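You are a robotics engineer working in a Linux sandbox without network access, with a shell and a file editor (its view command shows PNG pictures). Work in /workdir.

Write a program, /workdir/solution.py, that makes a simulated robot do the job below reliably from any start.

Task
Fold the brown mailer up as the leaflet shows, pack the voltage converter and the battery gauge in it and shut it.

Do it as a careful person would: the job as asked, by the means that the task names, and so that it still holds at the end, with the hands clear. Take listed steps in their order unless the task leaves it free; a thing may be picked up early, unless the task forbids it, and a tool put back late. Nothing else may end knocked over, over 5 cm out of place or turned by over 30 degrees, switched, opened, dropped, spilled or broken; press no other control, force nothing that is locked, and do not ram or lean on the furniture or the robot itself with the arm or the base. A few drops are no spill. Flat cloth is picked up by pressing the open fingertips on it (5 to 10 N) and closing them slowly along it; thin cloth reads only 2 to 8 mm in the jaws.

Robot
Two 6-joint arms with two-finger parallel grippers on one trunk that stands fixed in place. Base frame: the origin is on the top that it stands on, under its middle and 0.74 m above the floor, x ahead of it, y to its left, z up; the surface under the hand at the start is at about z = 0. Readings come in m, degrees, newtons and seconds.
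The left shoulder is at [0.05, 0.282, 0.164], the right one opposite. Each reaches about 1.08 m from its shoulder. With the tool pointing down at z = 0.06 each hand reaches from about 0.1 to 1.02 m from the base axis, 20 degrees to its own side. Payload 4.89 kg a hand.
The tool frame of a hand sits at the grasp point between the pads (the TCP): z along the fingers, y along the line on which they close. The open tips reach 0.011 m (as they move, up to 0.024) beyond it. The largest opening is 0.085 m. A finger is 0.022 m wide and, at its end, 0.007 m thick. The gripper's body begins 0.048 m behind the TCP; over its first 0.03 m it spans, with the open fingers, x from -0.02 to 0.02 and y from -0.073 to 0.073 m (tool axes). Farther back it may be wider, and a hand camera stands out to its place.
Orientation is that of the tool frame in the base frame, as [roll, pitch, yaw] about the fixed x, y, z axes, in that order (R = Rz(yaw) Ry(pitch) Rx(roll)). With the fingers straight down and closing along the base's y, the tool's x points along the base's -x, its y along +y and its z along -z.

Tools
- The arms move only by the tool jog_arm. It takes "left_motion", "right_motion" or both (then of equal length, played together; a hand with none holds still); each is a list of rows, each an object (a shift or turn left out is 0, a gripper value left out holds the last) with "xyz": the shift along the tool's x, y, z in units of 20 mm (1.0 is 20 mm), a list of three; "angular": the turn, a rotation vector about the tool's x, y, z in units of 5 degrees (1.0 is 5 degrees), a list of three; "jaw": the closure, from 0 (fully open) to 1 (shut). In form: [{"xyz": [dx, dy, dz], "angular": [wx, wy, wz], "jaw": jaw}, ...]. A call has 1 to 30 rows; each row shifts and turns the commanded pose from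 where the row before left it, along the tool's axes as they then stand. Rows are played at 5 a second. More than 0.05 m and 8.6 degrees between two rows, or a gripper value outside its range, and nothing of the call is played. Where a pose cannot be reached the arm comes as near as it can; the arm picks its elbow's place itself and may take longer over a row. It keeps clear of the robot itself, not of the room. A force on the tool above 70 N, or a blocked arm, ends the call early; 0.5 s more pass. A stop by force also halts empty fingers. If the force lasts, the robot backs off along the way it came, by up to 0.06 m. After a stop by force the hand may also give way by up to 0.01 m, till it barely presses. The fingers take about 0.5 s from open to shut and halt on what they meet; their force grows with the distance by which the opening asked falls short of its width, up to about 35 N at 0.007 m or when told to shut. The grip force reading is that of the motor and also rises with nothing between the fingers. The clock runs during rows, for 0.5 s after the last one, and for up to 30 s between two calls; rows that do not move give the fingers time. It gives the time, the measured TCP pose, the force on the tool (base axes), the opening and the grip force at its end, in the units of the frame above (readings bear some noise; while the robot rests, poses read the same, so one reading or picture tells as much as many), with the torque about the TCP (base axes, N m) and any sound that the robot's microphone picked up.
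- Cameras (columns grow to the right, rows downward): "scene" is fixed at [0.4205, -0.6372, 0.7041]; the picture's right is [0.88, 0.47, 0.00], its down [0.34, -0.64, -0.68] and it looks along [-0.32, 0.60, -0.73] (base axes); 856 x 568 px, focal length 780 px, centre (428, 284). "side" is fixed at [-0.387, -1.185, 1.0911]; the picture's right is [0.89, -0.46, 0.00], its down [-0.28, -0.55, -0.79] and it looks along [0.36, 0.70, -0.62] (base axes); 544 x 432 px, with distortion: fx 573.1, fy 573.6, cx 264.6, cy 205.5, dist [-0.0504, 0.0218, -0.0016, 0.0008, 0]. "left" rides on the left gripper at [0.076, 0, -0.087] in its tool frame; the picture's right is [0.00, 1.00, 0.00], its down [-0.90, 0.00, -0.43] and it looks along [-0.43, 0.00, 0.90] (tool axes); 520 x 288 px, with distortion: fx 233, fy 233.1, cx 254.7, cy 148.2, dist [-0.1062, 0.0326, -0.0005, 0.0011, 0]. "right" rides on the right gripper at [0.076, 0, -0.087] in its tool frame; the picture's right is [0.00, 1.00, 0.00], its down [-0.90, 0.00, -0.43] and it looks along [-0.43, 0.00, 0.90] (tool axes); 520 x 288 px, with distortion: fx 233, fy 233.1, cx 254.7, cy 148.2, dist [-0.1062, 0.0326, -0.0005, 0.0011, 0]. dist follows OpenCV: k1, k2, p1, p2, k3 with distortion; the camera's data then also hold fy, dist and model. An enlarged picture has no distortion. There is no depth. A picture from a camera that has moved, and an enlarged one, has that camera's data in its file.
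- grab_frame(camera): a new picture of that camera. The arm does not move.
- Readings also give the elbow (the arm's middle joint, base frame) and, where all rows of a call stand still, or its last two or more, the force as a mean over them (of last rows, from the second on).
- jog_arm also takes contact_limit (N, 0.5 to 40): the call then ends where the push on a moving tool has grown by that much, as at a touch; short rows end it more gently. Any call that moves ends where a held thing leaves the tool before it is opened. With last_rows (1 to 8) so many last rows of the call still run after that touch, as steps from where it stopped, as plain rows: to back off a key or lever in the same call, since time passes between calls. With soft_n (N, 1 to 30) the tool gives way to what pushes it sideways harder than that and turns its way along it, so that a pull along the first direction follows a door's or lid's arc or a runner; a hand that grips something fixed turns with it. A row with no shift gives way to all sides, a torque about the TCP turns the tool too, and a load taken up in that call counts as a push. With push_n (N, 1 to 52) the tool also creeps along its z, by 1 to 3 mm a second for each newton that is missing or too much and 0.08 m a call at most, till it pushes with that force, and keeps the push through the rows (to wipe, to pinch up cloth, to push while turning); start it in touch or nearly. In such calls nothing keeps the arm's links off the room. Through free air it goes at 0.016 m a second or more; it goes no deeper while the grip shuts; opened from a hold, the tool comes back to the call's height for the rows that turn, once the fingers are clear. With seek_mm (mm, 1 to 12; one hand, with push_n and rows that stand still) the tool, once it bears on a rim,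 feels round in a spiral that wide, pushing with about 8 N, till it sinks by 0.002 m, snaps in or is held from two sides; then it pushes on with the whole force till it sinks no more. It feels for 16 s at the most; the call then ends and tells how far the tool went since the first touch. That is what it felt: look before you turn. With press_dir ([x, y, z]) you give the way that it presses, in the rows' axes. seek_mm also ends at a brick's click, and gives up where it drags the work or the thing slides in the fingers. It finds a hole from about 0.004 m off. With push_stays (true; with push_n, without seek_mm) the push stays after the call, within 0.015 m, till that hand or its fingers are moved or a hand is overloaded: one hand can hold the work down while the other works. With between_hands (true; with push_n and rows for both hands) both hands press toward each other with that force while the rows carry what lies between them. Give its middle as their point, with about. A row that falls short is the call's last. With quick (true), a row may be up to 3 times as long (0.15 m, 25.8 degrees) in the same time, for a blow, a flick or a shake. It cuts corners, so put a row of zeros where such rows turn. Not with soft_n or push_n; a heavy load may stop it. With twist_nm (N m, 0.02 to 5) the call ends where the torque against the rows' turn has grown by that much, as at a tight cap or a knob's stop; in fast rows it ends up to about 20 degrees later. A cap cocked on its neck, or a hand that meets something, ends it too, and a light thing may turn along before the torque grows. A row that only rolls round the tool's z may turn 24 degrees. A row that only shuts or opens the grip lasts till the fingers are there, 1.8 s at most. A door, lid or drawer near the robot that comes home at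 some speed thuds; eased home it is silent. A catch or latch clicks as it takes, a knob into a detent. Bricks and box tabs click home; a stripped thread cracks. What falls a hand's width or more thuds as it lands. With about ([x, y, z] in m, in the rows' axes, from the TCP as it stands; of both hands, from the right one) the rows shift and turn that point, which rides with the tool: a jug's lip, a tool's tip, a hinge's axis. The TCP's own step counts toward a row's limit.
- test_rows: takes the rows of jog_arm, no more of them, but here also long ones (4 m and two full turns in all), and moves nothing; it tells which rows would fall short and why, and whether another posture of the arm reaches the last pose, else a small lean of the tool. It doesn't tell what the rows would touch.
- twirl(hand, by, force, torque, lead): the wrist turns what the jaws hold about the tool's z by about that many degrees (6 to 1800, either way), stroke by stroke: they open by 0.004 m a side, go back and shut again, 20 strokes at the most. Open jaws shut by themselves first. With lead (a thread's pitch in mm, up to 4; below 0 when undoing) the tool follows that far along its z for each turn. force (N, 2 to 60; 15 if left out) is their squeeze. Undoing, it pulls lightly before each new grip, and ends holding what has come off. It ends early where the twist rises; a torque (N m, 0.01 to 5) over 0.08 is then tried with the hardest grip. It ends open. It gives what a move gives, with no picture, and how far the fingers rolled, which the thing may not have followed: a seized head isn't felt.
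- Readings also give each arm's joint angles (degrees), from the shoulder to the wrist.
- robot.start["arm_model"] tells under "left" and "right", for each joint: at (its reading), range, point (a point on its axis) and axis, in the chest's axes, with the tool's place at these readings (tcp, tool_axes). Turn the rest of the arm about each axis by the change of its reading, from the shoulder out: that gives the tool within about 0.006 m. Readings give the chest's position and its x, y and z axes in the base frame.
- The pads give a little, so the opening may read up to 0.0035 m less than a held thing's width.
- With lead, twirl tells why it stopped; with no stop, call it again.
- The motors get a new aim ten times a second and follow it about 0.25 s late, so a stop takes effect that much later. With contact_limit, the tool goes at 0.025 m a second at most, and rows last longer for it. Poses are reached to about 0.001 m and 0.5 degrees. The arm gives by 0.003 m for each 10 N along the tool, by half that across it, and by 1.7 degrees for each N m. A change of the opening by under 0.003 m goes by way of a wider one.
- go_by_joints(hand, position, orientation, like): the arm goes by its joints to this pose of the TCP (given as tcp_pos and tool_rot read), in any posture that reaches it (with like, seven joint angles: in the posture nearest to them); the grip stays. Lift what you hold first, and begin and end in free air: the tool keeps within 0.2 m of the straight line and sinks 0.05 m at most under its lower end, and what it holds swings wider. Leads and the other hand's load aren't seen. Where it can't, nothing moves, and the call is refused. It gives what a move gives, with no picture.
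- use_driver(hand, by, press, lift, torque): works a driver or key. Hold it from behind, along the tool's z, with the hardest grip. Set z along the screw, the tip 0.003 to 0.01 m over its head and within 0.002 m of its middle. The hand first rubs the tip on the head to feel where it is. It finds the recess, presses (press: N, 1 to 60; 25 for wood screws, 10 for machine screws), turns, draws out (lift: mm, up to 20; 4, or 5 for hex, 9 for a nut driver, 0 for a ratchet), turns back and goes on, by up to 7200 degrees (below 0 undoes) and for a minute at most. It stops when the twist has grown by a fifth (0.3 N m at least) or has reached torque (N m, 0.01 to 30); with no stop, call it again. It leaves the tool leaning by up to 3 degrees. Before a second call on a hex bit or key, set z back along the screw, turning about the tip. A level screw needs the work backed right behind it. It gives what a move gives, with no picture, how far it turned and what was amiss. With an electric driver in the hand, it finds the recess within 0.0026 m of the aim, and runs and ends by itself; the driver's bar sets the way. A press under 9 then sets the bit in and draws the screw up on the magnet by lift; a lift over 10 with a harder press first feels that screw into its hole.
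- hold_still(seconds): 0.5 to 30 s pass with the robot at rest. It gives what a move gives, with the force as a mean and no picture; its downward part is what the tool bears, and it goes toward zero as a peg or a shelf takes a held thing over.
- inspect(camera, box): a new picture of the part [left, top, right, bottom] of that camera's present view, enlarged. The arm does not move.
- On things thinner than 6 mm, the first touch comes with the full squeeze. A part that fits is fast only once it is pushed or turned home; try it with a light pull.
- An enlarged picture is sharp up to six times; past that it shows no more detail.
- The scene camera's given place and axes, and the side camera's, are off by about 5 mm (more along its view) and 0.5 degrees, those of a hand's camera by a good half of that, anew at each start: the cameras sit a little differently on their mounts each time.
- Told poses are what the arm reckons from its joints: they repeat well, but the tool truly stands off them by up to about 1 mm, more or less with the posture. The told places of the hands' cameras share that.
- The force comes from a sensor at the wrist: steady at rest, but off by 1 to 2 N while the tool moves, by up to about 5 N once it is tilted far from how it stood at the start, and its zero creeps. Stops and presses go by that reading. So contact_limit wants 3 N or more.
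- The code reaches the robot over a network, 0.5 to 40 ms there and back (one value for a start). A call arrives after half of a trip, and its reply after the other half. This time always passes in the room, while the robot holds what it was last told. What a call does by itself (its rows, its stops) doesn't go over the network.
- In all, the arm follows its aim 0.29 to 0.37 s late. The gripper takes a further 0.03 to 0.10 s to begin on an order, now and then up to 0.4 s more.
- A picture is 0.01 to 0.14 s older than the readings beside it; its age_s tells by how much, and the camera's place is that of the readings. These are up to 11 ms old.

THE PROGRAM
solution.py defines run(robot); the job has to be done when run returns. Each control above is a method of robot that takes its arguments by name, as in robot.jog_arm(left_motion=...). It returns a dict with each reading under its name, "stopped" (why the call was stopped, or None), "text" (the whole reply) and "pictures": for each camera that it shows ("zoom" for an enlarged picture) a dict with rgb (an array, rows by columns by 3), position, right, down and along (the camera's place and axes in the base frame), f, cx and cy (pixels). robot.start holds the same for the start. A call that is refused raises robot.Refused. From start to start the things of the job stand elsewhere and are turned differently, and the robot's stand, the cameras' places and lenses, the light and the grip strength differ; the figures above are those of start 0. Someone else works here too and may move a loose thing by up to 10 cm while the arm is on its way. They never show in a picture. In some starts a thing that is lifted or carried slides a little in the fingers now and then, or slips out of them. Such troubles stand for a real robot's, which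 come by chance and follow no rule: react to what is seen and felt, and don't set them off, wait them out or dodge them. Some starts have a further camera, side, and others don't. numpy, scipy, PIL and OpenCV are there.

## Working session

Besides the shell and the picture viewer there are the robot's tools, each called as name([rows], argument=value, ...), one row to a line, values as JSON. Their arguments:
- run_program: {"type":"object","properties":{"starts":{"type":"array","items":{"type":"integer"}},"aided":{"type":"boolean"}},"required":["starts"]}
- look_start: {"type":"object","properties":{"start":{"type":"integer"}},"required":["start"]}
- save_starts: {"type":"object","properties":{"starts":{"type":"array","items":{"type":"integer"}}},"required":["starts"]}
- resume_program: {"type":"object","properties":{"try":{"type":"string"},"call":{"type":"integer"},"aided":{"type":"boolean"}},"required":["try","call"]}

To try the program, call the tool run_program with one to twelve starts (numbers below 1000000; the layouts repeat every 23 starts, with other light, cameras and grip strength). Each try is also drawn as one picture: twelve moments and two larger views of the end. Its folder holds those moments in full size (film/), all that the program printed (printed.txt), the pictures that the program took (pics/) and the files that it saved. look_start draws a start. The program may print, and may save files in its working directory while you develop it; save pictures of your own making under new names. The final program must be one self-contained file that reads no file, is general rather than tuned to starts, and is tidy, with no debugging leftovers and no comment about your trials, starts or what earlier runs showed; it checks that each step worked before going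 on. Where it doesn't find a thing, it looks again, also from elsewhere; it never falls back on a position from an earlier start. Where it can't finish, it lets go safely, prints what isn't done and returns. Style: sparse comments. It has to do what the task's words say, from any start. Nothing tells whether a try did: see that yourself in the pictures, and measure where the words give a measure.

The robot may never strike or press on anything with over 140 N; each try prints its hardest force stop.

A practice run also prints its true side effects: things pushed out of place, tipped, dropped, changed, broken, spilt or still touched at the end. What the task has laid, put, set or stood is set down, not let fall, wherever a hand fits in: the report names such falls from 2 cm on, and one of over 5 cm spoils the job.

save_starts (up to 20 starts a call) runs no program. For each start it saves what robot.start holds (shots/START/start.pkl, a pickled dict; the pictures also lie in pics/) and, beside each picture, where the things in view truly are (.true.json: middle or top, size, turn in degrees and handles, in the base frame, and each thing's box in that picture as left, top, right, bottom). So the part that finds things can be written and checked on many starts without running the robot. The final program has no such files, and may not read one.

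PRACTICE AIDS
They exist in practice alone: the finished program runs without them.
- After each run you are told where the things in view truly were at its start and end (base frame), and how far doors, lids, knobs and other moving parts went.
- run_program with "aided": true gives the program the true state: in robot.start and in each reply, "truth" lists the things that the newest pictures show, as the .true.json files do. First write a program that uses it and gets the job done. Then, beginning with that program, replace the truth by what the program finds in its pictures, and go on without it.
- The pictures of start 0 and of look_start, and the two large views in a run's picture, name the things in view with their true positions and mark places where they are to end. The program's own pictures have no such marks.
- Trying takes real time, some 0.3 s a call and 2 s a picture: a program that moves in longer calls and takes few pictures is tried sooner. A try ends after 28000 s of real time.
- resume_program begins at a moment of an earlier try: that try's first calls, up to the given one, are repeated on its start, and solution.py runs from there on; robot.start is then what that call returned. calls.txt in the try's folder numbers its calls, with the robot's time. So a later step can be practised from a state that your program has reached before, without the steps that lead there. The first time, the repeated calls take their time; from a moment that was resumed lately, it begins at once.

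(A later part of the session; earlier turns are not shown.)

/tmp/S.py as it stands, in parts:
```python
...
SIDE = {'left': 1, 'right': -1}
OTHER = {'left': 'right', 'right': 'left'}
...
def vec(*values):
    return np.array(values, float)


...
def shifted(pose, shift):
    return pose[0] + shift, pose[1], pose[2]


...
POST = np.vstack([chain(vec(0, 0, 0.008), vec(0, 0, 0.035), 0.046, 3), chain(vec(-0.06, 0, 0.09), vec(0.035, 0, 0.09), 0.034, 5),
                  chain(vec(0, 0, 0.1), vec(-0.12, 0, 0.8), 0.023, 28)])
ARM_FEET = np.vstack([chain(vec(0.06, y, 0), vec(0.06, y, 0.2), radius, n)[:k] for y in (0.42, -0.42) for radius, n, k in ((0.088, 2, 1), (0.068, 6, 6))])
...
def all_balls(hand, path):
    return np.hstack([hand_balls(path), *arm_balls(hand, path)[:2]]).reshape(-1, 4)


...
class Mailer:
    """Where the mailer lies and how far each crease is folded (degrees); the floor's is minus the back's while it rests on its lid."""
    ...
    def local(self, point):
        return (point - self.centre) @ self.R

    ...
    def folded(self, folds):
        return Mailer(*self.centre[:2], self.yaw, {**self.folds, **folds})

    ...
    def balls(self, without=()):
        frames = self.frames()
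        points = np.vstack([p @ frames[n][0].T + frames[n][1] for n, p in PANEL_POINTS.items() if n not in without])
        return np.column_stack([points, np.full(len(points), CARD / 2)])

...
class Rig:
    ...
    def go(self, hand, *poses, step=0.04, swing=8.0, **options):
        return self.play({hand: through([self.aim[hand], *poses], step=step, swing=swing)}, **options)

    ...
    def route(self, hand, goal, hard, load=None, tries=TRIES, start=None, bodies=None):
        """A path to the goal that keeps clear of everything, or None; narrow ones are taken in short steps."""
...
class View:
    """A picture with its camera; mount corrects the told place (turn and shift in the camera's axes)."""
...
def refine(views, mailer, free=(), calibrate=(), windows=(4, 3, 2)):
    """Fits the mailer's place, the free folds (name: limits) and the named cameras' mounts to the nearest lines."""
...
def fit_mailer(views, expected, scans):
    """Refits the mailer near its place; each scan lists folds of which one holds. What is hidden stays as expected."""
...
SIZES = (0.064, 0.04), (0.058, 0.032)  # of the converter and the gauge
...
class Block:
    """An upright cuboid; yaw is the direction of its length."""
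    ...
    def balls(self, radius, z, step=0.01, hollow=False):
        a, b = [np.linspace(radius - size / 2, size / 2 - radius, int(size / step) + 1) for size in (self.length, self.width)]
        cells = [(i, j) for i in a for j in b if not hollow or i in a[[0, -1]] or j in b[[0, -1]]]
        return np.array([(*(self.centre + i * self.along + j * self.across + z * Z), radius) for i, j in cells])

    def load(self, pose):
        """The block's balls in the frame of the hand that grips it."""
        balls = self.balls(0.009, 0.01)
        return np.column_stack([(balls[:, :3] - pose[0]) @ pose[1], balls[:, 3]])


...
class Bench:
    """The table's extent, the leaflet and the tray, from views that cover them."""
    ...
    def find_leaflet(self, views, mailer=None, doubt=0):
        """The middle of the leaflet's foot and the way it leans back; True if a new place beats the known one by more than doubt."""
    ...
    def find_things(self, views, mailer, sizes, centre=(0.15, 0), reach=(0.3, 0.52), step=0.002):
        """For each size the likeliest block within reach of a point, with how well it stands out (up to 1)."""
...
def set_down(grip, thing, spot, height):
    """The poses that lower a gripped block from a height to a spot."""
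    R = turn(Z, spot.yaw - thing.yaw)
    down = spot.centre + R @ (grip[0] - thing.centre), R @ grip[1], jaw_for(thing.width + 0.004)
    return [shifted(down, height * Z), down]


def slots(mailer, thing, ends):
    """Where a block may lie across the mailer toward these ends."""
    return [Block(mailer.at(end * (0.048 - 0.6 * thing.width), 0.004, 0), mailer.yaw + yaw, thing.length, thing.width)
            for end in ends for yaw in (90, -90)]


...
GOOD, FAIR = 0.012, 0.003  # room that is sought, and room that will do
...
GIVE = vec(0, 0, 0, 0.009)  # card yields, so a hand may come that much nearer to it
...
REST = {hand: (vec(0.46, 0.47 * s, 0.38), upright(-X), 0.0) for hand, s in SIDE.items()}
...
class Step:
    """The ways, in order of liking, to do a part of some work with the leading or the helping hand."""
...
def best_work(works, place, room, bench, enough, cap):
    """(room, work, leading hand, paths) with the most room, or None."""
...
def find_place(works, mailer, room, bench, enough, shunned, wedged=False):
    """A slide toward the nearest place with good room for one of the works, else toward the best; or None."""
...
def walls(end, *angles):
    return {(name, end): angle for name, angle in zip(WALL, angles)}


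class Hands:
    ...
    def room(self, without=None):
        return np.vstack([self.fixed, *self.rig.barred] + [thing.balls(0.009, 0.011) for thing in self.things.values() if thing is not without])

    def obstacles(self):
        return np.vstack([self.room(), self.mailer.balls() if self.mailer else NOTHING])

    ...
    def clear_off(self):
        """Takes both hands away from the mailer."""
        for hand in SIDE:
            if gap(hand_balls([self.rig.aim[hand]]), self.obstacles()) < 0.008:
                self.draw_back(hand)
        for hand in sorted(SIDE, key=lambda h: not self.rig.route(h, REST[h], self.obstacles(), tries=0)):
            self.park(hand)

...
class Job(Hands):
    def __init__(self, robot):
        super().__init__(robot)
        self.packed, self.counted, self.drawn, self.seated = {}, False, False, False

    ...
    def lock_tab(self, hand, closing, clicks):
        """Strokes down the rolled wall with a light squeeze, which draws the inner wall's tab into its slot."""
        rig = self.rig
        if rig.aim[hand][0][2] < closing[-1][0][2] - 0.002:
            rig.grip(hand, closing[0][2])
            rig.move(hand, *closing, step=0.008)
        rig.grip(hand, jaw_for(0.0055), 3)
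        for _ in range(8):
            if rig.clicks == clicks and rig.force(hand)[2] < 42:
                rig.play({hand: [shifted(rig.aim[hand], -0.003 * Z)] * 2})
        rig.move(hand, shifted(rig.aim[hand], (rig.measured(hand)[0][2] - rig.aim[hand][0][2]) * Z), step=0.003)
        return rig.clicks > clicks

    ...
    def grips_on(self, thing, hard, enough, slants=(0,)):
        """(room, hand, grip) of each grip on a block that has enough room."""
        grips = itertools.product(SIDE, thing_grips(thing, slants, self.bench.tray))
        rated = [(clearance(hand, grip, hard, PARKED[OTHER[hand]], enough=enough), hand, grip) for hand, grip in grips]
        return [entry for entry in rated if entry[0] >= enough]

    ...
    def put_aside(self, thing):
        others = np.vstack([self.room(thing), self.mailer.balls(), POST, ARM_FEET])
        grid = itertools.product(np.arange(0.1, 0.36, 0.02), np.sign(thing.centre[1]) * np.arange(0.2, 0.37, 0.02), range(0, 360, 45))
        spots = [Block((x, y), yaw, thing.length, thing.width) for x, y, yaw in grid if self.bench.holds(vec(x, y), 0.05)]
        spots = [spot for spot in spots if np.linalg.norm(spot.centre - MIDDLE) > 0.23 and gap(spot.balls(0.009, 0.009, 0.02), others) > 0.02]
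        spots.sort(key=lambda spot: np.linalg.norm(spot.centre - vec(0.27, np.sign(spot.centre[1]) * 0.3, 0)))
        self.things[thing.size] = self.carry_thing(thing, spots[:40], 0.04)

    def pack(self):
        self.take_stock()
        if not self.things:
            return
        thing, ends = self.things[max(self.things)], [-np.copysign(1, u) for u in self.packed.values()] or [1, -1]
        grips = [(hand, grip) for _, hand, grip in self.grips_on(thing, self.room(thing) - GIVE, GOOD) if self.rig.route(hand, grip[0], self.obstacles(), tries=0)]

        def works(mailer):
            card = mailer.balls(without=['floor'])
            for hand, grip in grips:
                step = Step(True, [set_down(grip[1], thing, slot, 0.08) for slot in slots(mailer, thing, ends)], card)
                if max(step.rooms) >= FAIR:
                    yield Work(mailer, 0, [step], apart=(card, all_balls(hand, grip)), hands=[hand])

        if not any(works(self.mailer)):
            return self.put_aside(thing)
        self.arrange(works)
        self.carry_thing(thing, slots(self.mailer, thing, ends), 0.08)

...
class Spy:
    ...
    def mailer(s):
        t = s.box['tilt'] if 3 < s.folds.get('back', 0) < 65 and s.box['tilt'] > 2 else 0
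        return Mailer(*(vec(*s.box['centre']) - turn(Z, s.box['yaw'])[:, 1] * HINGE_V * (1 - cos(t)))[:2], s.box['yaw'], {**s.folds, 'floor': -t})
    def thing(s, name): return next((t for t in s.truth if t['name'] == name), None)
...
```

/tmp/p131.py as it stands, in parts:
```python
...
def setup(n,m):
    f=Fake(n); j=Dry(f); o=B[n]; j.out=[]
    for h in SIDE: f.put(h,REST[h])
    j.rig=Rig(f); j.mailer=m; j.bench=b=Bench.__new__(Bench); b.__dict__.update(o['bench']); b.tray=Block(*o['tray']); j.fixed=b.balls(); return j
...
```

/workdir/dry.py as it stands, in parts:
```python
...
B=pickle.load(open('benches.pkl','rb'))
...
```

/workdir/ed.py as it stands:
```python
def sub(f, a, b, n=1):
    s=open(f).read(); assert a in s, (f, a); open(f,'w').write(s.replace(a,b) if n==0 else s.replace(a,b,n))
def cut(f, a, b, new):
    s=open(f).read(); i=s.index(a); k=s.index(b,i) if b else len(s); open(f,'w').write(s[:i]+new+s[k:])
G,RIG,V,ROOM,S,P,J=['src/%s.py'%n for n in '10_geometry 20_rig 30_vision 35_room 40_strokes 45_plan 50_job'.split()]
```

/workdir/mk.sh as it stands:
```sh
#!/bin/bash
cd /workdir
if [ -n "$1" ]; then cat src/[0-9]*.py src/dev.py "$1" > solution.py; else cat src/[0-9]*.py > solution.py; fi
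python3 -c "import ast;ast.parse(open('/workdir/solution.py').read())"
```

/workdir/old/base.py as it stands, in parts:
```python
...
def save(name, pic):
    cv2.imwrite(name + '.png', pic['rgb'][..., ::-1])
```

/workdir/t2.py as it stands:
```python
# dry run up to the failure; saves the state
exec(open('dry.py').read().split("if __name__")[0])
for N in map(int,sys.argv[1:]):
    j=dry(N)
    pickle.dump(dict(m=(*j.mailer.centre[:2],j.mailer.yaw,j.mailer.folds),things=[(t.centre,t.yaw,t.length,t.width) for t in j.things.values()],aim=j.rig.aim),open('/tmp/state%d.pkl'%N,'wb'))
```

```bash
cd /workdir; export OMP_NUM_THREADS=1; cat > /tmp/r133.py <<'E'
exec(open('dry.py').read().split("if __name__")[0]); exec(open('/tmp/S.py').read().split('# ---- strokes')[0].split('# ---- the rig')[0][:0])
import json, solution as Q
from PIL import Image
mounts={h:np.zeros(6) for h in SIDE}; D='runs/070_start133/pics/'
def V(n):
    f=glob.glob(D+'%03d_*.png'%n)[0]; h=f.split('_')[-1][:-4]; p=json.load(open(f[:-3]+'json')); p={k:np.array(v) if isinstance(v,list) else v for k,v in p.items()}; p['rgb']=np.array(Image.open(f).convert('RGB'))
    C=np.column_stack([p[k] for k in ('right','down','along')]); T=np.column_stack([(0,1,0),(-.903,0,-.43),(-.43,0,.903)]); R=C@T.T; pose=(p['position']-R@vec(.076,0,-.087),R,0.)
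    return Q.View(h,p,np.vstack([POST,ARM_FEET,all_balls(h,[pose]),all_balls(OTHER[h],[REST[OTHER[h]]])]),mounts)
import glob
views=[V(n) for n in (4,6,9,13,15,18,22,27)]
m=Q.refine(views,Q.Mailer(.142,.105,-101),calibrate=list(SIDE),windows=(5,4,3,2,2)); b=Q.Bench(views); print('bench',b.leaflet,b.depth,b.tray.centre,B[18]['bench'])
print([(round(s,2),t.centre.round(3),round(t.yaw)) for s,t in b.find_things(views,m,SIZES)],flush=True)
F={'front':89,'back':87}
for e in (1,-1): F.update({**walls(e,90,85,95),('front ear',e):90,('back ear',e):90})
m=Q.Mailer(0.298,0.18,-112).folded(F)
for ns in ((419,422),(444,447),(452,456),(500,505)):
    vs=[V(n) for n in ns]; m=Q.fit_mailer(vs,m,()); print(ns,m.centre.round(3),round(m.yaw),m.folds['back'],m.folds['lid'],b.find_leaflet(vs,m,doubt=150),b.leaflet)
    print('   ',[(round(s,2),t.centre.round(3),round(t.yaw),m.local(t.centre).round(3)) for s,t in b.find_things(vs,m,SIZES)],flush=True)
E
timeout 80 python3 -u /tmp/r133.py; sed -n 350,404p runs/070_start133/calls.txt | tr '\n' ';' | sed 's/ s jog_arm//g'; cat /tmp/o131; python3 - <<'E'
from PIL import Image
import glob
out=Image.new('RGB',(3*520,2*288))
for k,n in enumerate((404,419,427,437,444,452)): out.paste(Image.open(glob.glob('/workdir/runs/070_start133/pics/%d_*.png'%n)[0]),(k%3*520,k//3*288))
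out.save('/tmp/ends.png')
E
```

```text
bench (np.float64(0.4140000000000007), np.float64(0.02400000000000041), np.int64(4)) [-0.05  0.63] [ 0.2529 -0.2166  0.    ] {'wood': {'left': np.float32(-0.42674264), 'right': np.float32(-0.4893964)}, 'depth': array([-0.05 ,  0.626]), 'leaflet': (np.float64(0.4140000000000007), np.float64(0.028000000000000413), np.float64(4.0))}
[(np.float32(0.81), array([ 0.24 , -0.194,  0.   ]), 18), (np.float32(0.62), array([ 0.006, -0.204,  0.   ]), 87)]
(419, 422) [0.299 0.182 0.   ] -112 87.32730902484523 0 False (np.float64(0.4140000000000007), np.float64(0.02400000000000041), np.int64(4))
    [(np.float32(0.58), array([ 0.258, -0.348,  0.   ]), 174, array([0.506, 0.162, 0.   ])), (np.float32(0.48), array([ 0.26 , -0.318,  0.   ]), 171, array([0.477, 0.152, 0.   ]))]
(444, 447) [0.298 0.18  0.   ] -112 87.33458205167327 0 False (np.float64(0.4140000000000007), np.float64(0.02400000000000041), np.int64(4))
    [(np.float32(0.75), array([0.294, 0.156, 0.   ]), 159, array([0.024, 0.005, 0.   ])), (np.float32(0.37), array([ 0.004, -0.222,  0.   ]), 96, array([ 0.483, -0.123,  0.   ]))]
(452, 456) [0.298 0.181 0.   ] -112 87.2040173308513 0 False (np.float64(0.4140000000000007), np.float64(0.02400000000000041), np.int64(4))
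    [(np.float32(0.86), array([0.292, 0.156, 0.   ]), 159, array([0.025, 0.004, 0.   ])), (np.float32(0.14), array([0.33 , 0.022, 0.   ]), 60, array([0.135, 0.09 , 0.   ]))]
(500, 505) [0.298 0.18  0.   ] -112 87.36180098144642 0 False (np.float64(0.4140000000000007), np.float64(0.02400000000000041), np.int64(4))
    [(np.float32(0.73), array([0.294, 0.156, 0.   ]), 156, array([0.024, 0.005, 0.   ])), (np.float32(0.38), array([ 0.002, -0.212,  0.   ]), 66, array([ 0.474, -0.129,  0.   ]))]
350 1099.4 s grab_frame;351 1105.2;352 1117.2;353 1118.2;354 1118.2 s grab_frame;355 1121.0;356 1123.9;357 1125.9;358 1127.2;359 1130.2;360 1132.1;361 1135.5;362 1136.8;363 1138.2;364 1145.3;365 1146.6;366 1147.5;367 1151.5;368 1151.5 s grab_frame;369 1155.8;370 1161.4;371 1161.4 s grab_frame;372 1167.3;373 1181.2;374 1182.5;375 1183.4;376 1183.4 s grab_frame;377 1186.2;378 1189.1;379 1190.4;380 1191.7;381 1199.8;382 1206.5;383 1211.4;384 1212.3;385 1212.3 s grab_frame;386 1217.6;387 1220.0;388 1221.3;389 1222.8;390 1227.2;391 1231.2;392 1231.2 s grab_frame;393 1235.5;394 1241.0;395 1241.0 s grab_frame;396 1246.8;397 1247.7;398 1254.2;399 1254.3 s grab_frame;400 1258.5;401 1264.5;402 1265.3;403 1265.4 s grab_frame;404 1271.6;leaflet (np.float64(0.4020000000000007), np.float64(0.09200000000000047), np.float64(2.0)) under -0.0027552212329392247 room -0.0027222645356027365 raised 0.011375110109418394 flat -0.009094330914272445
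3200 4.602952480316162
[(13, 16, -103), (13, 16, -108)] True
[(13, 16, -103), (12, 17, -98), (12, 17, -93), (12, 17, -88), (12, 17, -83)] True
[(13, 16, -103), (13, 16, -108), (13, 16, -113), (13, 16, -118), (14, 16, -123), (15, 17, -128)] True
[(13, 16, -103), (13, 15, -98), (13, 14, -93), (13, 13, -93), (13, 12, -93), (13, 11, -88), (13, 10, -88), (13, 9, -83)] True
[(13, 16, -103), (12, 16, -108), (11, 16, -113), (10, 15, -118), (9, 14, -123), (8, 13, -123)] True
[(13, 16, -103), (12, 16, -98), (12, 16, -93), (11, 16, -88), (10, 16, -83), (10, 16, -78), (10, 16, -73), (10, 16, -68)] True
[(13, 16, -103), (13, 17, -108), (13, 18, -113), (13, 19, -118), (13, 20, -123), (13, 21, -123), (13, 22, -123), (13, 23, -123)] False
[(13, 16, -103), (13, 15, -98), (13, 14, -93), (13, 13, -93), (13, 12, -88), (13, 11, -83), (12, 10, -78), (11, 10, -73), (10, 10, -68), (9, 10, -68)] True
[(13, 16, -103), (13, 16, -108), (13, 15, -113), (13, 15, -118), (13, 14, -123), (13, 14, -128), (14, 13, -133), (15, 12, -138)] True
[(13, 16, -103), (13, 15, -98), (13, 14, -93), (13, 13, -93), (13, 12, -88), (13, 11, -83), (12, 10, -78), (12, 9, -78), (12, 8, -78), (12, 7, -73), (12, 6, -68), (12, 5, -68), (12, 4, -68)] False
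[(13, 16, -103), (13, 15, -98), (13, 14, -93), (13, 13, -93), (13, 12, -88), (13, 11, -83), (12, 10, -78), (12, 9, -73), (11, 8, -68), (11, 8, -63), (11, 7, -58), (11, 7, -53), (11, 6, -48)] False
[(13, 16, -103), (13, 16, -108), (13, 17, -113), (13, 18, -118), (13, 18, -123), (13, 19, -128), (13, 19, -133), (13, 19, -138), (14, 20, -143)] False
['->l(13,15,-98)', '->l(12,11,-83)', 'L-7'] 7.614115476608276
['->l(13,15,-98)', '->l(12,11,-83)', 'L-7', '->r(18,6,-23)', 'R+5'] 29.515092134475708
```

View /tmp/ends.png

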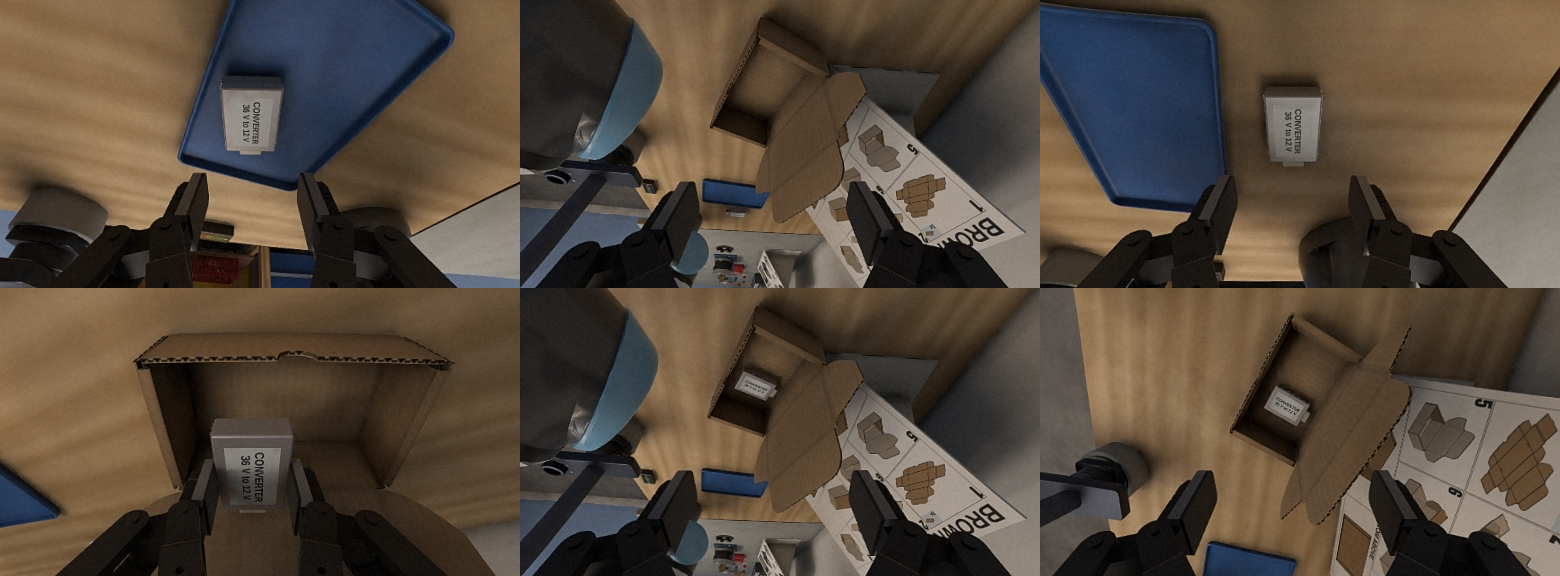

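```bash
cd /workdir; export OMP_NUM_THREADS=1; cat > /tmp/q133.py <<'E'
exec(open('/tmp/p131.py').read().split("if __name__=='__main__':\n    j=")[0])
F={'front':89,'back':87.3}
for e in (1,-1): F.update({**walls(e,90,85,95),('front ear',e):90,('back ear',e):90})
for x,y,yaw in eval(sys.argv[1]):
    j=setup(18,Mailer(0.298,0.181,-112).folded(F)); j.bench.leaflet=(0.414,0.024,4); j.fixed=j.bench.balls(); thing=Block((x,y),yaw,*SIZES[1]); j.things={SIZES[1]:thing}; ends=[-1]
    G=[(h,g) for r,h,g in j.grips_on(thing,j.room(thing)-GIVE,GOOD) if j.rig.route(h,g[0],j.obstacles(),tries=0)]
    card=j.mailer.balls(without=['floor']); print(x,y,yaw)
    for h,g in G:
        st=Step(True,[set_down(g[1],thing,s,0.08) for s in slots(j.mailer,thing,ends)],card); print('  ',h,np.round(st.rooms,4),g[1][1][:,2].round(2),g[1][1][:,0].round(2))
    j.packed={SIZES[0]:0.024}; j.take_stock=lambda:None
    j.rig.touch=lambda hand,shift,**k: j.rig.go(hand,shifted(j.rig.aim[hand],shift*.5)); go=j.rig.go; j.rig.go=lambda *a,contact_limit=None,**k: go(*a,**k)
    t=time.time()
    try:
        for _ in range(3):
            if len(j.packed)<2: j.pack(); j.clear_off()
    except Trouble as e: print('FAIL',e)
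    print(j.out,time.time()-t,flush=True)
E
(timeout 70 python3 -u /tmp/q133.py "[(0.006,-0.204,89),(0.004,-0.204,84)]" > /tmp/o2 2>&1 &); timeout 70 python3 -u /tmp/q133.py "[(0.006,-0.204,87)]"; cat /tmp/o2
```

```text
0.006 -0.204 87
   right [-0.0288  0.0055] [-0.02 -0.37 -0.93] [-0.05 -0.93  0.37]
   right [-0.0288  0.0055] [-0.02 -0.37 -0.93] [-0.05 -0.93  0.37]
['->l(31,13,-102)', 'R01', '[r (32,16)]'] 26.952831029891968
0.006 -0.204 89
   right [-0.0288  0.0055] [-0.01 -0.37 -0.93] [-0.02 -0.93  0.37]
   right [-0.0288  0.0055] [-0.01 -0.37 -0.93] [-0.02 -0.93  0.37]
['->l(31,13,-102)', 'R01', '[r (32,16)]'] 21.731640577316284
0.004 -0.204 84
   right [-0.0288  0.0055] [-0.04 -0.37 -0.93] [-0.1  -0.92  0.37]
   right [-0.0147  0.0042] [-0.05 -0.5  -0.87] [-0.09 -0.86  0.5 ]
   right [-0.0288  0.0055] [-0.04 -0.37 -0.93] [-0.1  -0.92  0.37]
   right [-0.0147  0.0042] [-0.05 -0.5  -0.87] [-0.09 -0.86  0.5 ]
['->l(31,13,-92)', 'R04', '[r (31,16)]'] 3.7536044120788574
```

```bash
cd /workdir; export OMP_NUM_THREADS=1; cat > /tmp/e3.py <<'E'
from ed import *
sub(J,"""        if not any(works(self.mailer)):
            return self.put_aside(thing)
""","""        options, room = list(works(self.mailer)), self.room()
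        roomy = options and (thing.size in self.regripped or best_work(options, self.mailer, room, self.bench, FAIR, FAIR)
                             or find_place(options, self.mailer, room, self.bench, FAIR, self.shunned))
        if not roomy:
            self.regripped.add(thing.size)
            return self.put_aside(thing)
""")
sub(J,"self.packed, self.counted, self.drawn, self.seated = {}, False, False, False","self.packed, self.regripped = {}, set()\n        self.counted, self.drawn, self.seated = False, False, False")
sub(J,"        for _ in range(8):\n            if done():","        for _ in range(10):\n            if done():")
E
PYTHONPATH=. python3 /tmp/e3.py; ./mk.sh e0.py; cp solution.py /tmp/S.py; (V=1 timeout 600 python3 -u t2.py 7 > /tmp/o7 2>&1 &); timeout 100 python3 -u /tmp/q133.py "[(0.006,-0.204,87)]"; (V=1 timeout 600 python3 -u t2.py 18 > /tmp/o18 2>&1 &); sleep 100; tail -n1 /tmp/o7 /tmp/o18
```

```text
0.006 -0.204 87
   right [-0.0288  0.0055] [-0.02 -0.37 -0.93] [-0.05 -0.93  0.37]
   right [-0.0288  0.0055] [-0.02 -0.37 -0.93] [-0.05 -0.93  0.37]
['[r (24,-32)]', '->l(31,13,-92)', 'L06', '[l (31,16)]'] 14.648086547851562
==> /tmp/o7 <==
7 | clpl | prwa L019 | fowa L-20 | frbl | crwa ->l(22,-9,216) L-20 | fowa L-10 | roen ->l(26,16,91) R-18.4.0.0.0.0.6 ->l(21,1,-54) R+9.4.0.0.0.0.6 | papa ->r(21,1,-59) L06 [l (20,3)] [l (24,30)] ->r(21,1,-39) L04 [l (24,-1)] | bewi R+16 ->r(24,-3,-79) L-16 | befl L-14

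==> /tmp/o18 <==
18 | clpl | prwa ->l(12,18,-101) L012 | fowa L+13 | frbl | crwa ->l(14,15,-101) ->l(14,13,-76) L-7
```

```bash
cd /workdir; pkill -f t2.py; ./mk.sh; python3 -c "import solution; print('ok')"; cp solution.py old/final_v6.py; cp -r src old/src_v6
```

```text
ok
```

run_program(starts=[154,156,146,159,151,157,148,142,145,158])

```text
start 154: the program ran to its end; ended at 2014 s after 644 calls; force stops 0; side effects: post tray was pushed out of place; picture: runs/071_start154/film.png
truly, at the start (base frame, m): brown mailer middle [0.14, 0.082, 0.002], turned -101.0 degrees; voltage converter middle [0.01, -0.227, 0.008], turned 84.0 degrees; brown mailer inside top [0.144, 0.082, 0.003], turned -101.0 degrees; battery gauge middle [0.011, -0.129, 0.009], turned 178.0 degrees; mailer leaflet middle [0.496, 0.098, 0.134], turned -88.0 degrees; brown mailer tuck flap middle [0.372, 0.036, 0.002], turned to -0.1 degrees (shut 90.0, open 0.0); brown mailer left lid wing middle [0.317, 0.148, 0.002], turned to 0.0 degrees (shut 90.0, open 0.0); brown mailer lid middle [0.297, 0.051, 0.002], turned to 0.0 degrees (shut 90.0, open 0.0)
truly, at the end (base frame, m): brown mailer middle [0.25, 0.023, 0.002], turned 121.0 degrees; voltage converter middle [0.231, 0.045, 0.011], turned 34.0 degrees; brown mailer inside top [0.247, 0.021, 0.003], turned 121.0 degrees; battery gauge middle [0.26, -0.006, 0.012], turned 31.0 degrees
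truly, parts that move: brown mailer tuck flap turns from 90 (shut) to 0 (open) degrees: -0.1 at the start, -0.6 to 127.6 on the way, 88.4 at the end; brown mailer left lid wing turns from 90 (shut) to 0 (open) degrees: 0 at the start, 0 to 154.9 on the way, 89 at the end; brown mailer lid turns from 90 (shut) to 0 (open) degrees: 0 at the start, -4 to 91.4 on the way, 91.2 at the end; brown mailer left back ear turns from 90 (shut) to 0 (open) degrees: 0 at the start, -58.6 to 154.7 on the way, 89.5 at the end; brown mailer left wall top turns from 90 (shut) to 0 (open) degrees: 0 at the start, 0 to 91 on the way, 89 at the end; brown mailer left outer wall turns from 90 (shut) to 0 (open) degrees: 0 at the start, -0.3 to 90.4 on the way, 89.5 at the end; brown mailer left inner wall turns from 90 (shut) to 0 (open) degrees: 0 at the start, 0 to 110.1 on the way, 90.3 at the end; brown mailer back wall turns from 90 (shut) to 0 (open) degrees: 0 at the start, 0 to 156.3 on the way, 91.3 at the end
packing: a thing does not lie where it was
The mailer is folded, packed and shut.

start 156: the program ran to its end; ended at 2033 s after 630 calls; force stops 0; side effects: none; picture: runs/071_start156/film.png
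truly, at the start (base frame, m): brown mailer middle [0.142, 0.105, 0.002], turned -101.0 degrees; voltage converter middle [0.237, -0.194, 0.012], turned -164.0 degrees; brown mailer inside top [0.146, 0.105, 0.003], turned -101.0 degrees; battery gauge middle [0.008, -0.203, 0.009], turned -95.0 degrees; mailer leaflet middle [0.511, 0.023, 0.134], turned -85.0 degrees; brown mailer tuck flap middle [0.374, 0.06, 0.002], turned to -0.1 degrees (shut 90.0, open 0.0); brown mailer left lid wing middle [0.319, 0.171, 0.002], turned to 0.0 degrees (shut 90.0, open 0.0); brown mailer lid middle [0.299, 0.074, 0.002], turned to 0.0 degrees (shut 90.0, open 0.0); brown mailer right lid wing middle [0.28, -0.022, 0.002], turned to -0.0 degrees (shut 90.0, open 0.0); brown mailer left back ear middle [0.241, 0.195, 0.002], turned to 0.0 degrees (shut 90.0, open 0.0); brown mailer back wall middle [0.222, 0.09, 0.002], turned to 0.0 degrees (shut 90.0, open 0.0); blue parts tray middle [0.253, -0.218, 0.006], turned -97.0 degrees; brown mailer right back ear middle [0.199, -0.015, 0.002], turned to -0.0 degrees (shut 90.0, open 0.0); brown mailer left outer wall middle [0.165, 0.221, 0.002], turned to 0.0 degrees (shut 90.0, open 0.0); brown mailer left wall top middle [0.171, 0.253, 0.002], turned to 0.0 degrees (shut 90.0, open 0.0); brown mailer left inner wall middle [0.177, 0.285, 0.002], turned to 0.0 degrees (shut 90.0, open 0.0)
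truly, at the end (base frame, m): brown mailer middle [0.301, 0.063, 0.002], turned -157.0 degrees; voltage converter middle [0.33, 0.066, 0.011], turned -69.0 degrees; brown mailer inside top [0.303, 0.059, 0.003], turned -157.0 degrees; battery gauge middle [0.277, 0.05, 0.012], turned -68.0 degrees
truly, parts that move: brown mailer tuck flap turns from 90 (shut) to 0 (open) degrees: -0.1 at the start, -0.6 to 132.2 on the way, 88.3 at the end; brown mailer left lid wing turns from 90 (shut) to 0 (open) degrees: 0 at the start, 0 to 166.4 on the way, 93.9 at the end; brown mailer lid turns from 90 (shut) to 0 (open) degrees: 0 at the start, -4.3 to 91.5 on the way, 91.3 at the end; brown mailer right lid wing turns from 90 (shut) to 0 (open) degrees: -0 at the start, -0 to 157 on the way, 90.5 at the end; brown mailer left back ear turns from 90 (shut) to 0 (open) degrees: 0 at the start, -56 to 153.6 on the way, 89.5 at the end; brown mailer back wall turns from 90 (shut) to 0 (open) degrees: 0 at the start, -0.1 to 155.5 on the way, 91.2 at the end; brown mailer right back ear turns from 90 (shut) to 0 (open) degrees: -0 at the start, -56 to 157 on the way, 89.5 at the end; brown mailer left outer wall turns from 90 (shut) to 0 (open) degrees: 0 at the start, -0.1 to 90.2 on the way, 89.5 at the end
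packing: the left hand was stopped on its way: stopped in row 2 (left hand): the held thing left the tool; the commanded pose is now the measured one
The mailer is folded, packed and shut.

start 146: the program ran to its end; ended at 1800 s after 594 calls; force stops 0; side effects: none; picture: runs/071_start146/film.png
truly, at the start (base frame, m): brown mailer middle [0.141, -0.189, 0.002], turned 109.0 degrees; voltage converter middle [0.069, 0.195, 0.012], turned 134.0 degrees; brown mailer inside top [0.137, -0.19, 0.003], turned 109.0 degrees; battery gauge middle [0.172, 0.049, 0.009], turned 113.0 degrees; brown mailer front wall middle [0.217, -0.163, 0.002], turned to -0.0 degrees (shut 90.0, open 0.0); brown mailer right front ear middle [0.18, -0.061, 0.002], turned to 0.0 degrees (shut 90.0, open 0.0); brown mailer left front ear middle [0.251, -0.264, 0.002], turned to -0.0 degrees (shut 90.0, open 0.0); brown mailer left inner wall middle [0.201, -0.362, 0.002], turned to -0.0 degrees (shut 90.0, open 0.0); brown mailer right outer wall middle [0.102, -0.078, 0.002], turned to 0.0 degrees (shut 90.0, open 0.0); brown mailer left outer wall middle [0.18, -0.301, 0.002], turned to -0.0 degrees (shut 90.0, open 0.0); brown mailer right wall top middle [0.091, -0.047, 0.002], turned to 0.0 degrees (shut 90.0, open 0.0)
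truly, at the end (base frame, m): brown mailer middle [0.311, 0.004, 0.002], turned 90.0 degrees; voltage converter middle [0.305, 0.035, 0.011], turned -177.0 degrees; brown mailer inside top [0.307, 0.004, 0.003], turned 90.0 degrees; battery gauge middle [0.311, -0.024, 0.012], turned -1.0 degrees
truly, parts that move: brown mailer front wall turns from 90 (shut) to 0 (open) degrees: -0 at the start, -0 to 135.1 on the way, 89.1 at the end; brown mailer right front ear turns from 90 (shut) to 0 (open) degrees: 0 at the start, -1.5 to 153.5 on the way, 89.4 at the end; brown mailer left front ear turns from 90 (shut) to 0 (open) degrees: -0 at the start, -1.5 to 150.8 on the way, 89.4 at the end; brown mailer left inner wall turns from 90 (shut) to 0 (open) degrees: -0 at the start, -0.4 to 110.2 on the way, 90.3 at the end; brown mailer right outer wall turns from 90 (shut) to 0 (open) degrees: 0 at the start, -0.5 to 90.4 on the way, 89.5 at the end; brown mailer left outer wall turns from 90 (shut) to 0 (open) degrees: -0 at the start, -6.5 to 90.4 on the way, 89.5 at the end; brown mailer right wall top turns from 90 (shut) to 0 (open) degrees: 0 at the start, 0 to 89.1 on the way, 86.6 at the end; brown mailer right inner wall turns from 90 (shut) to 0 (open) degrees: 0 at the start, 0 to 110.7 on the way, 92.7 at the end
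The mailer is folded, packed and shut.

start 159: the program ran to its end; ended at 1839 s after 585 calls; force stops 0; side effects: none; picture: runs/071_start159/film.png
truly, at the start (base frame, m): brown mailer middle [0.105, -0.155, 0.002], turned 107.0 degrees; voltage converter middle [0.03, 0.184, 0.012], turned 119.0 degrees; brown mailer inside top [0.101, -0.156, 0.003], turned 107.0 degrees; battery gauge middle [0.243, 0.271, 0.009], turned -134.0 degrees
truly, at the end (base frame, m): brown mailer middle [0.221, -0.067, 0.002], turned 179.0 degrees; voltage converter middle [0.188, -0.072, 0.011], turned -89.0 degrees; brown mailer inside top [0.221, -0.071, 0.003], turned 179.0 degrees; battery gauge middle [0.249, -0.073, 0.012], turned -91.0 degrees
truly, parts that move: brown mailer right front ear turns from 90 (shut) to 0 (open) degrees: 0 at the start, -1.1 to 152.5 on the way, 89.4 at the end; brown mailer front wall turns from 90 (shut) to 0 (open) degrees: 0 at the start, 0 to 134.9 on the way, 89 at the end; brown mailer right outer wall turns from 90 (shut) to 0 (open) degrees: 0 at the start, -5.3 to 90.4 on the way, 89.5 at the end; brown mailer right wall top turns from 90 (shut) to 0 (open) degrees: 0 at the start, 0 to 91.3 on the way, 89.6 at the end; brown mailer right inner wall turns from 90 (shut) to 0 (open) degrees: 0 at the start, 0 to 109.9 on the way, 89.7 at the end; brown mailer left front ear turns from 90 (shut) to 0 (open) degrees: -0 at the start, -1.1 to 153.2 on the way, 89.4 at the end; brown mailer right back ear turns from 90 (shut) to 0 (open) degrees: 0 at the start, -53.7 to 159 on the way, 89.5 at the end; brown mailer left outer wall turns from 90 (shut) to 0 (open) degrees: -0 at the start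, -0.2 to 90 on the way, 89.6 at the end
The mailer is folded, packed and shut.

start 151: the program ran to its end; ended at 1799 s after 592 calls; force stops 0; side effects: none; picture: runs/071_start151/film.png
truly, at the start (base frame, m): brown mailer middle [0.15, -0.161, 0.002], turned 55.0 degrees; voltage converter middle [0.013, 0.202, 0.012], turned -146.0 degrees; brown mailer inside top [0.147, -0.159, 0.003], turned 55.0 degrees; battery gauge middle [0.232, 0.104, 0.009], turned 5.0 degrees
truly, at the end (base frame, m): brown mailer middle [0.255, 0.01, 0.002], turned -85.0 degrees; voltage converter middle [0.258, 0.036, 0.011], turned -177.0 degrees; brown mailer inside top [0.259, 0.01, 0.003], turned -85.0 degrees; battery gauge middle [0.263, -0.017, 0.012], turned -175.0 degrees
truly, parts that move: brown mailer right inner wall turns from 90 (shut) to 0 (open) degrees: -0 at the start, -0 to 109.4 on the way, 94.9 at the end; brown mailer right wall top turns from 90 (shut) to 0 (open) degrees: -0 at the start, -0 to 85.7 on the way, 84.4 at the end; brown mailer right back ear turns from 90 (shut) to 0 (open) degrees: 0 at the start, -52.6 to 156.7 on the way, 89.5 at the end; brown mailer right lid wing turns from 90 (shut) to 0 (open) degrees: 0 at the start, 0 to 158.2 on the way, 89.5 at the end; brown mailer right outer wall turns from 90 (shut) to 0 (open) degrees: -0 at the start, -0 to 89.9 on the way, 89.5 at the end; brown mailer right front ear turns from 90 (shut) to 0 (open) degrees: -0 at the start, -2.3 to 152.8 on the way, 89.4 at the end; brown mailer front wall turns from 90 (shut) to 0 (open) degrees: 0 at the start, 0 to 135.6 on the way, 89.1 at the end; brown mailer back wall turns from 90 (shut) to 0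 (open) degrees: -0 at the start, -0 to 154.4 on the way, 91.2 at the end
The mailer is folded, packed and shut.

start 157: the program ran to its end; ended at 1820 s after 616 calls; force stops 0; side effects: none; picture: runs/071_start157/film.png
truly, at the start (base frame, m): brown mailer middle [0.156, -0.109, 0.002], turned 118.0 degrees; voltage converter middle [0.021, 0.136, 0.012], turned -110.0 degrees; brown mailer inside top [0.153, -0.111, 0.003], turned 118.0 degrees; battery gauge middle [0.241, 0.177, 0.009], turned -138.0 degrees; brown mailer left front ear middle [0.277, -0.166, 0.002], turned to -0.0 degrees (shut 90.0, open 0.0); brown mailer left inner wall middle [0.243, -0.27, 0.002], turned to -0.0 degrees (shut 90.0, open 0.0); brown mailer left wall top middle [0.228, -0.242, 0.002], turned to -0.0 degrees (shut 90.0, open 0.0); brown mailer left outer wall middle [0.212, -0.213, 0.002], turned to -0.0 degrees (shut 90.0, open 0.0); brown mailer front wall middle [0.227, -0.071, 0.002], turned to 0.0 degrees (shut 90.0, open 0.0)
truly, at the end (base frame, m): brown mailer middle [0.235, -0.05, 0.002], turned -80.0 degrees; voltage converter middle [0.234, -0.019, 0.011], turned -172.0 degrees; brown mailer inside top [0.239, -0.049, 0.003], turned -80.0 degrees; battery gauge middle [0.244, -0.077, 0.012], turned 9.0 degrees
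truly, parts that move: brown mailer left front ear turns from 90 (shut) to 0 (open) degrees: -0 at the start, -0.3 to 149.5 on the way, 89.4 at the end; brown mailer left inner wall turns from 90 (shut) to 0 (open) degrees: -0 at the start, -0 to 111.2 on the way, 98.6 at the end; brown mailer left wall top turns from 90 (shut) to 0 (open) degrees: -0 at the start, -0 to 82 on the way, 80.6 at the end; brown mailer left outer wall turns from 90 (shut) to 0 (open) degrees: -0 at the start, -0 to 90.4 on the way, 89.6 at the end; brown mailer front wall turns from 90 (shut) to 0 (open) degrees: 0 at the start, 0 to 134.3 on the way, 87.3 at the end; brown mailer right front ear turns from 90 (shut) to 0 (open) degrees: -0 at the start, -0.3 to 153.5 on the way, 89.4 at the end; brown mailer right inner wall turns from 90 (shut) to 0 (open) degrees: -0 at the start, -0.3 to 110.3 on the way, 95.9 at the end; brown mailer right wall top turns from 90 (shut) to 0 (open) degrees: -0 at the start, -0.9 to 84.8 on the way, 83.4 at the end
packing: a thing does not lie where it was
The mailer is folded, packed and shut.

start 148: the program ran to its end; ended at 1622 s after 532 calls; force stops 0; side effects: none; picture: runs/071_start148/film.png
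truly, at the start (base frame, m): brown mailer middle [0.199, -0.084, 0.002], turned 76.0 degrees; voltage converter middle [0.018, 0.273, 0.012], turned 75.0 degrees; brown mailer inside top [0.195, -0.083, 0.003], turned 76.0 degrees; battery gauge middle [0.229, 0.236, 0.009], turned -60.0 degrees; brown mailer right front ear middle [0.302, 0.001, 0.002], turned to -0.0 degrees (shut 90.0, open 0.0); brown mailer front wall middle [0.277, -0.104, 0.002], turned to 0.0 degrees (shut 90.0, open 0.0); brown mailer right outer wall middle [0.228, 0.03, 0.002], turned to -0.0 degrees (shut 90.0, open 0.0); brown mailer right wall top middle [0.235, 0.062, 0.002], turned to -0.0 degrees (shut 90.0, open 0.0); brown mailer right inner wall middle [0.243, 0.093, 0.002], turned to -0.0 degrees (shut 90.0, open 0.0); brown mailer left front ear middle [0.25, -0.208, 0.002], turned to -0.0 degrees (shut 90.0, open 0.0); brown mailer right back ear middle [0.148, 0.039, 0.002], turned to 0.0 degrees (shut 90.0, open 0.0)
truly, at the end (base frame, m): brown mailer middle [0.22, -0.009, 0.002], turned -83.0 degrees; voltage converter middle [0.222, 0.022, 0.011], turned 1.0 degrees; brown mailer inside top [0.224, -0.009, 0.003], turned -83.0 degrees; battery gauge middle [0.229, -0.036, 0.012], turned -174.0 degrees
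truly, parts that move: brown mailer right front ear turns from 90 (shut) to 0 (open) degrees: -0 at the start, -2 to 151.5 on the way, 89.4 at the end; brown mailer front wall turns from 90 (shut) to 0 (open) degrees: 0 at the start, 0 to 135.4 on the way, 88.5 at the end; brown mailer right outer wall turns from 90 (shut) to 0 (open) degrees: -0 at the start, -0 to 90 on the way, 89.5 at the end; brown mailer right wall top turns from 90 (shut) to 0 (open) degrees: -0 at the start, -0.9 to 86.7 on the way, 85.2 at the end; brown mailer right inner wall turns from 90 (shut) to 0 (open) degrees: -0 at the start, -0.6 to 110.4 on the way, 94 at the end; brown mailer left front ear turns from 90 (shut) to 0 (open) degrees: -0 at the start, -2 to 152.5 on the way, 89.4 at the end; brown mailer right back ear turns from 90 (shut) to 0 (open) degrees: 0 at the start, -56.8 to 156.1 on the way, 89.5 at the end; brown mailer right lid wing turns from 90 (shut) to 0 (open) degrees: 0 at the start, 0 to 166 on the way, 96.2 at the end
The mailer is folded, packed and shut.

start 142: the program ran to its end; ended at 1777 s after 596 calls; force stops 0; side effects: none; picture: runs/071_start142/film.png
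truly, at the start (base frame, m): brown mailer middle [0.16, -0.118, 0.002], turned 92.0 degrees; voltage converter middle [0.209, 0.29, 0.008], turned 167.0 degrees; brown mailer inside top [0.156, -0.118, 0.003], turned 92.0 degrees; battery gauge middle [0.005, 0.219, 0.013], turned 75.0 degrees; brown mailer front wall middle [0.24, -0.115, 0.002], turned to 0.0 degrees (shut 90.0, open 0.0); brown mailer left front ear middle [0.244, -0.222, 0.002], turned to -0.0 degrees (shut 90.0, open 0.0); brown mailer right front ear middle [0.235, -0.007, 0.002], turned to -0.0 degrees (shut 90.0, open 0.0)
truly, at the end (base frame, m): brown mailer middle [0.237, 0.008, 0.002], turned -83.0 degrees; voltage converter middle [0.244, 0.041, 0.011], turned 1.0 degrees; brown mailer inside top [0.241, 0.008, 0.003], turned -83.0 degrees; battery gauge middle [0.244, -0.019, 0.012], turned 6.0 degrees
truly, parts that move: brown mailer front wall turns from 90 (shut) to 0 (open) degrees: 0 at the start, 0 to 135.2 on the way, 85.3 at the end; brown mailer left front ear turns from 90 (shut) to 0 (open) degrees: -0 at the start, -1.6 to 152.9 on the way, 89.4 at the end; brown mailer right front ear turns from 90 (shut) to 0 (open) degrees: -0 at the start, -1.6 to 154.1 on the way, 89.4 at the end; brown mailer right inner wall turns from 90 (shut) to 0 (open) degrees: -0 at the start, -0.6 to 110.1 on the way, 95.5 at the end; brown mailer right wall top turns from 90 (shut) to 0 (open) degrees: -0 at the start, -0.9 to 85.1 on the way, 83.8 at the end; brown mailer right outer wall turns from 90 (shut) to 0 (open) degrees: -0 at the start, -0.2 to 90 on the way, 89.6 at the end; brown mailer right back ear turns from 90 (shut) to 0 (open) degrees: 0 at the start, -53.8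 to 152.6 on the way, 89.5 at the end; brown mailer back wall turns from 90 (shut) to 0 (open) degrees: -0 at the start, -0 to 154.8 on the way, 91.3 at the end
packing: the fingers did not close on the thing
The mailer is folded, packed and shut.

start 145: the program ran to its end; ended at 1687 s after 556 calls; force stops 0; side effects: none; picture: runs/071_start145/film.png
truly, at the start (base frame, m): brown mailer middle [0.203, -0.1, 0.002], turned 106.0 degrees; voltage converter middle [0.005, 0.221, 0.012], turned 52.0 degrees; brown mailer inside top [0.199, -0.101, 0.003], turned 106.0 degrees; battery gauge middle [0.11, 0.249, 0.013], turned 31.0 degrees; brown mailer left front ear middle [0.309, -0.181, 0.002], turned to -0.0 degrees (shut 90.0, open 0.0); brown mailer front wall middle [0.28, -0.077, 0.002], turned to 0.0 degrees (shut 90.0, open 0.0); brown mailer right front ear middle [0.249, 0.026, 0.002], turned to -0.0 degrees (shut 90.0, open 0.0); burnt brushplate middle [0.05, 0.76, 0.008], turned 102.0 degrees; brown mailer left outer wall middle [0.236, -0.213, 0.002], turned to -0.0 degrees (shut 90.0, open 0.0); motor end cover middle [0.065, 0.95, 0.092], turned 90.0 degrees; brown mailer left wall top middle [0.245, -0.245, 0.002], turned to -0.0 degrees (shut 90.0, open 0.0); brown mailer left inner wall middle [0.254, -0.275, 0.002], turned to -0.0 degrees (shut 90.0, open 0.0)
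truly, at the end (base frame, m): brown mailer middle [0.219, 0.008, 0.002], turned -112.0 degrees; voltage converter middle [0.234, 0.034, 0.011], turned -24.0 degrees; brown mailer inside top [0.223, 0.007, 0.003], turned -112.0 degrees; battery gauge middle [0.216, -0.02, 0.012], turned -22.0 degrees
truly, parts that move: brown mailer left front ear turns from 90 (shut) to 0 (open) degrees: -0 at the start, -2.7 to 153.1 on the way, 89.4 at the end; brown mailer front wall turns from 90 (shut) to 0 (open) degrees: 0 at the start, 0 to 135.8 on the way, 89.1 at the end; brown mailer right front ear turns from 90 (shut) to 0 (open) degrees: -0 at the start, -2.7 to 152 on the way, 89.4 at the end; brown mailer left outer wall turns from 90 (shut) to 0 (open) degrees: -0 at the start, -0 to 90.4 on the way, 89.6 at the end; brown mailer left wall top turns from 90 (shut) to 0 (open) degrees: -0 at the start, -0 to 83.3 on the way, 82.7 at the end; brown mailer left inner wall turns from 90 (shut) to 0 (open) degrees: -0 at the start, -0 to 110 on the way, 96.6 at the end; brown mailer right inner wall turns from 90 (shut) to 0 (open) degrees: -0 at the start, -1.2 to 110.1 on the way, 93.9 at the end; brown mailer right wall top turns from 90 (shut) to 0 (open) degrees: -0 at the start, -1.6 to 85.3 on the way, 85.3 at the end
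The mailer is folded, packed and shut.

start 158: the program ran to its end; ended at 1683 s after 561 calls; force stops 0; side effects: none; picture: runs/071_start158/film.png
truly, at the start (base frame, m): brown mailer middle [0.177, -0.098, 0.002], turned 58.0 degrees; voltage converter middle [0.283, 0.222, 0.008], turned 172.0 degrees; brown mailer inside top [0.173, -0.096, 0.003], turned 58.0 degrees; battery gauge middle [0.188, 0.358, 0.009], turned -164.0 degrees; brass thumb nut middle [0.115, 0.962, 0.11], turned 90.0 degrees; burnt brushplate middle [0.1, 0.81, 0.008], turned 102.0 degrees; motor end cover middle [0.115, 1.0, 0.092], turned 90.0 degrees; brass thumb nut middle [0.115, 1.038, 0.11], turned 90.0 degrees; brown mailer right front ear middle [0.301, -0.049, 0.002], turned to -0.0 degrees (shut 90.0, open 0.0)
truly, at the end (base frame, m): brown mailer middle [0.289, -0.043, 0.002], turned -107.0 degrees; voltage converter middle [0.289, -0.073, 0.011], turned -14.0 degrees; brown mailer inside top [0.293, -0.045, 0.003], turned -107.0 degrees; battery gauge middle [0.305, -0.018, 0.012], turned -17.0 degrees
truly, parts that move: brown mailer right front ear turns from 90 (shut) to 0 (open) degrees: -0 at the start, -2.5 to 153.3 on the way, 89.4 at the end; brown mailer right inner wall turns from 90 (shut) to 0 (open) degrees: -0 at the start, -0 to 109.3 on the way, 93 at the end; brown mailer right wall top turns from 90 (shut) to 0 (open) degrees: -0 at the start, -0 to 88.1 on the way, 86.3 at the end; brown mailer right back ear turns from 90 (shut) to 0 (open) degrees: 0 at the start, -56.8 to 154.6 on the way, 89.5 at the end; brown mailer right outer wall turns from 90 (shut) to 0 (open) degrees: -0 at the start, -1.9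 to 90.3 on the way, 89.5 at the end; brown mailer right lid wing turns from 90 (shut) to 0 (open) degrees: 0 at the start, 0 to 157.8 on the way, 89.2 at the end; brown mailer front wall turns from 90 (shut) to 0 (open) degrees: 0 at the start, 0 to 135.7 on the way, 89.1 at the end; brown mailer back wall turns from 90 (shut) to 0 (open) degrees: -0 at the start, -0 to 155.7 on the way, 91.3 at the end
packing: the thing slipped from the fingers
The mailer is folded, packed and shut.
```

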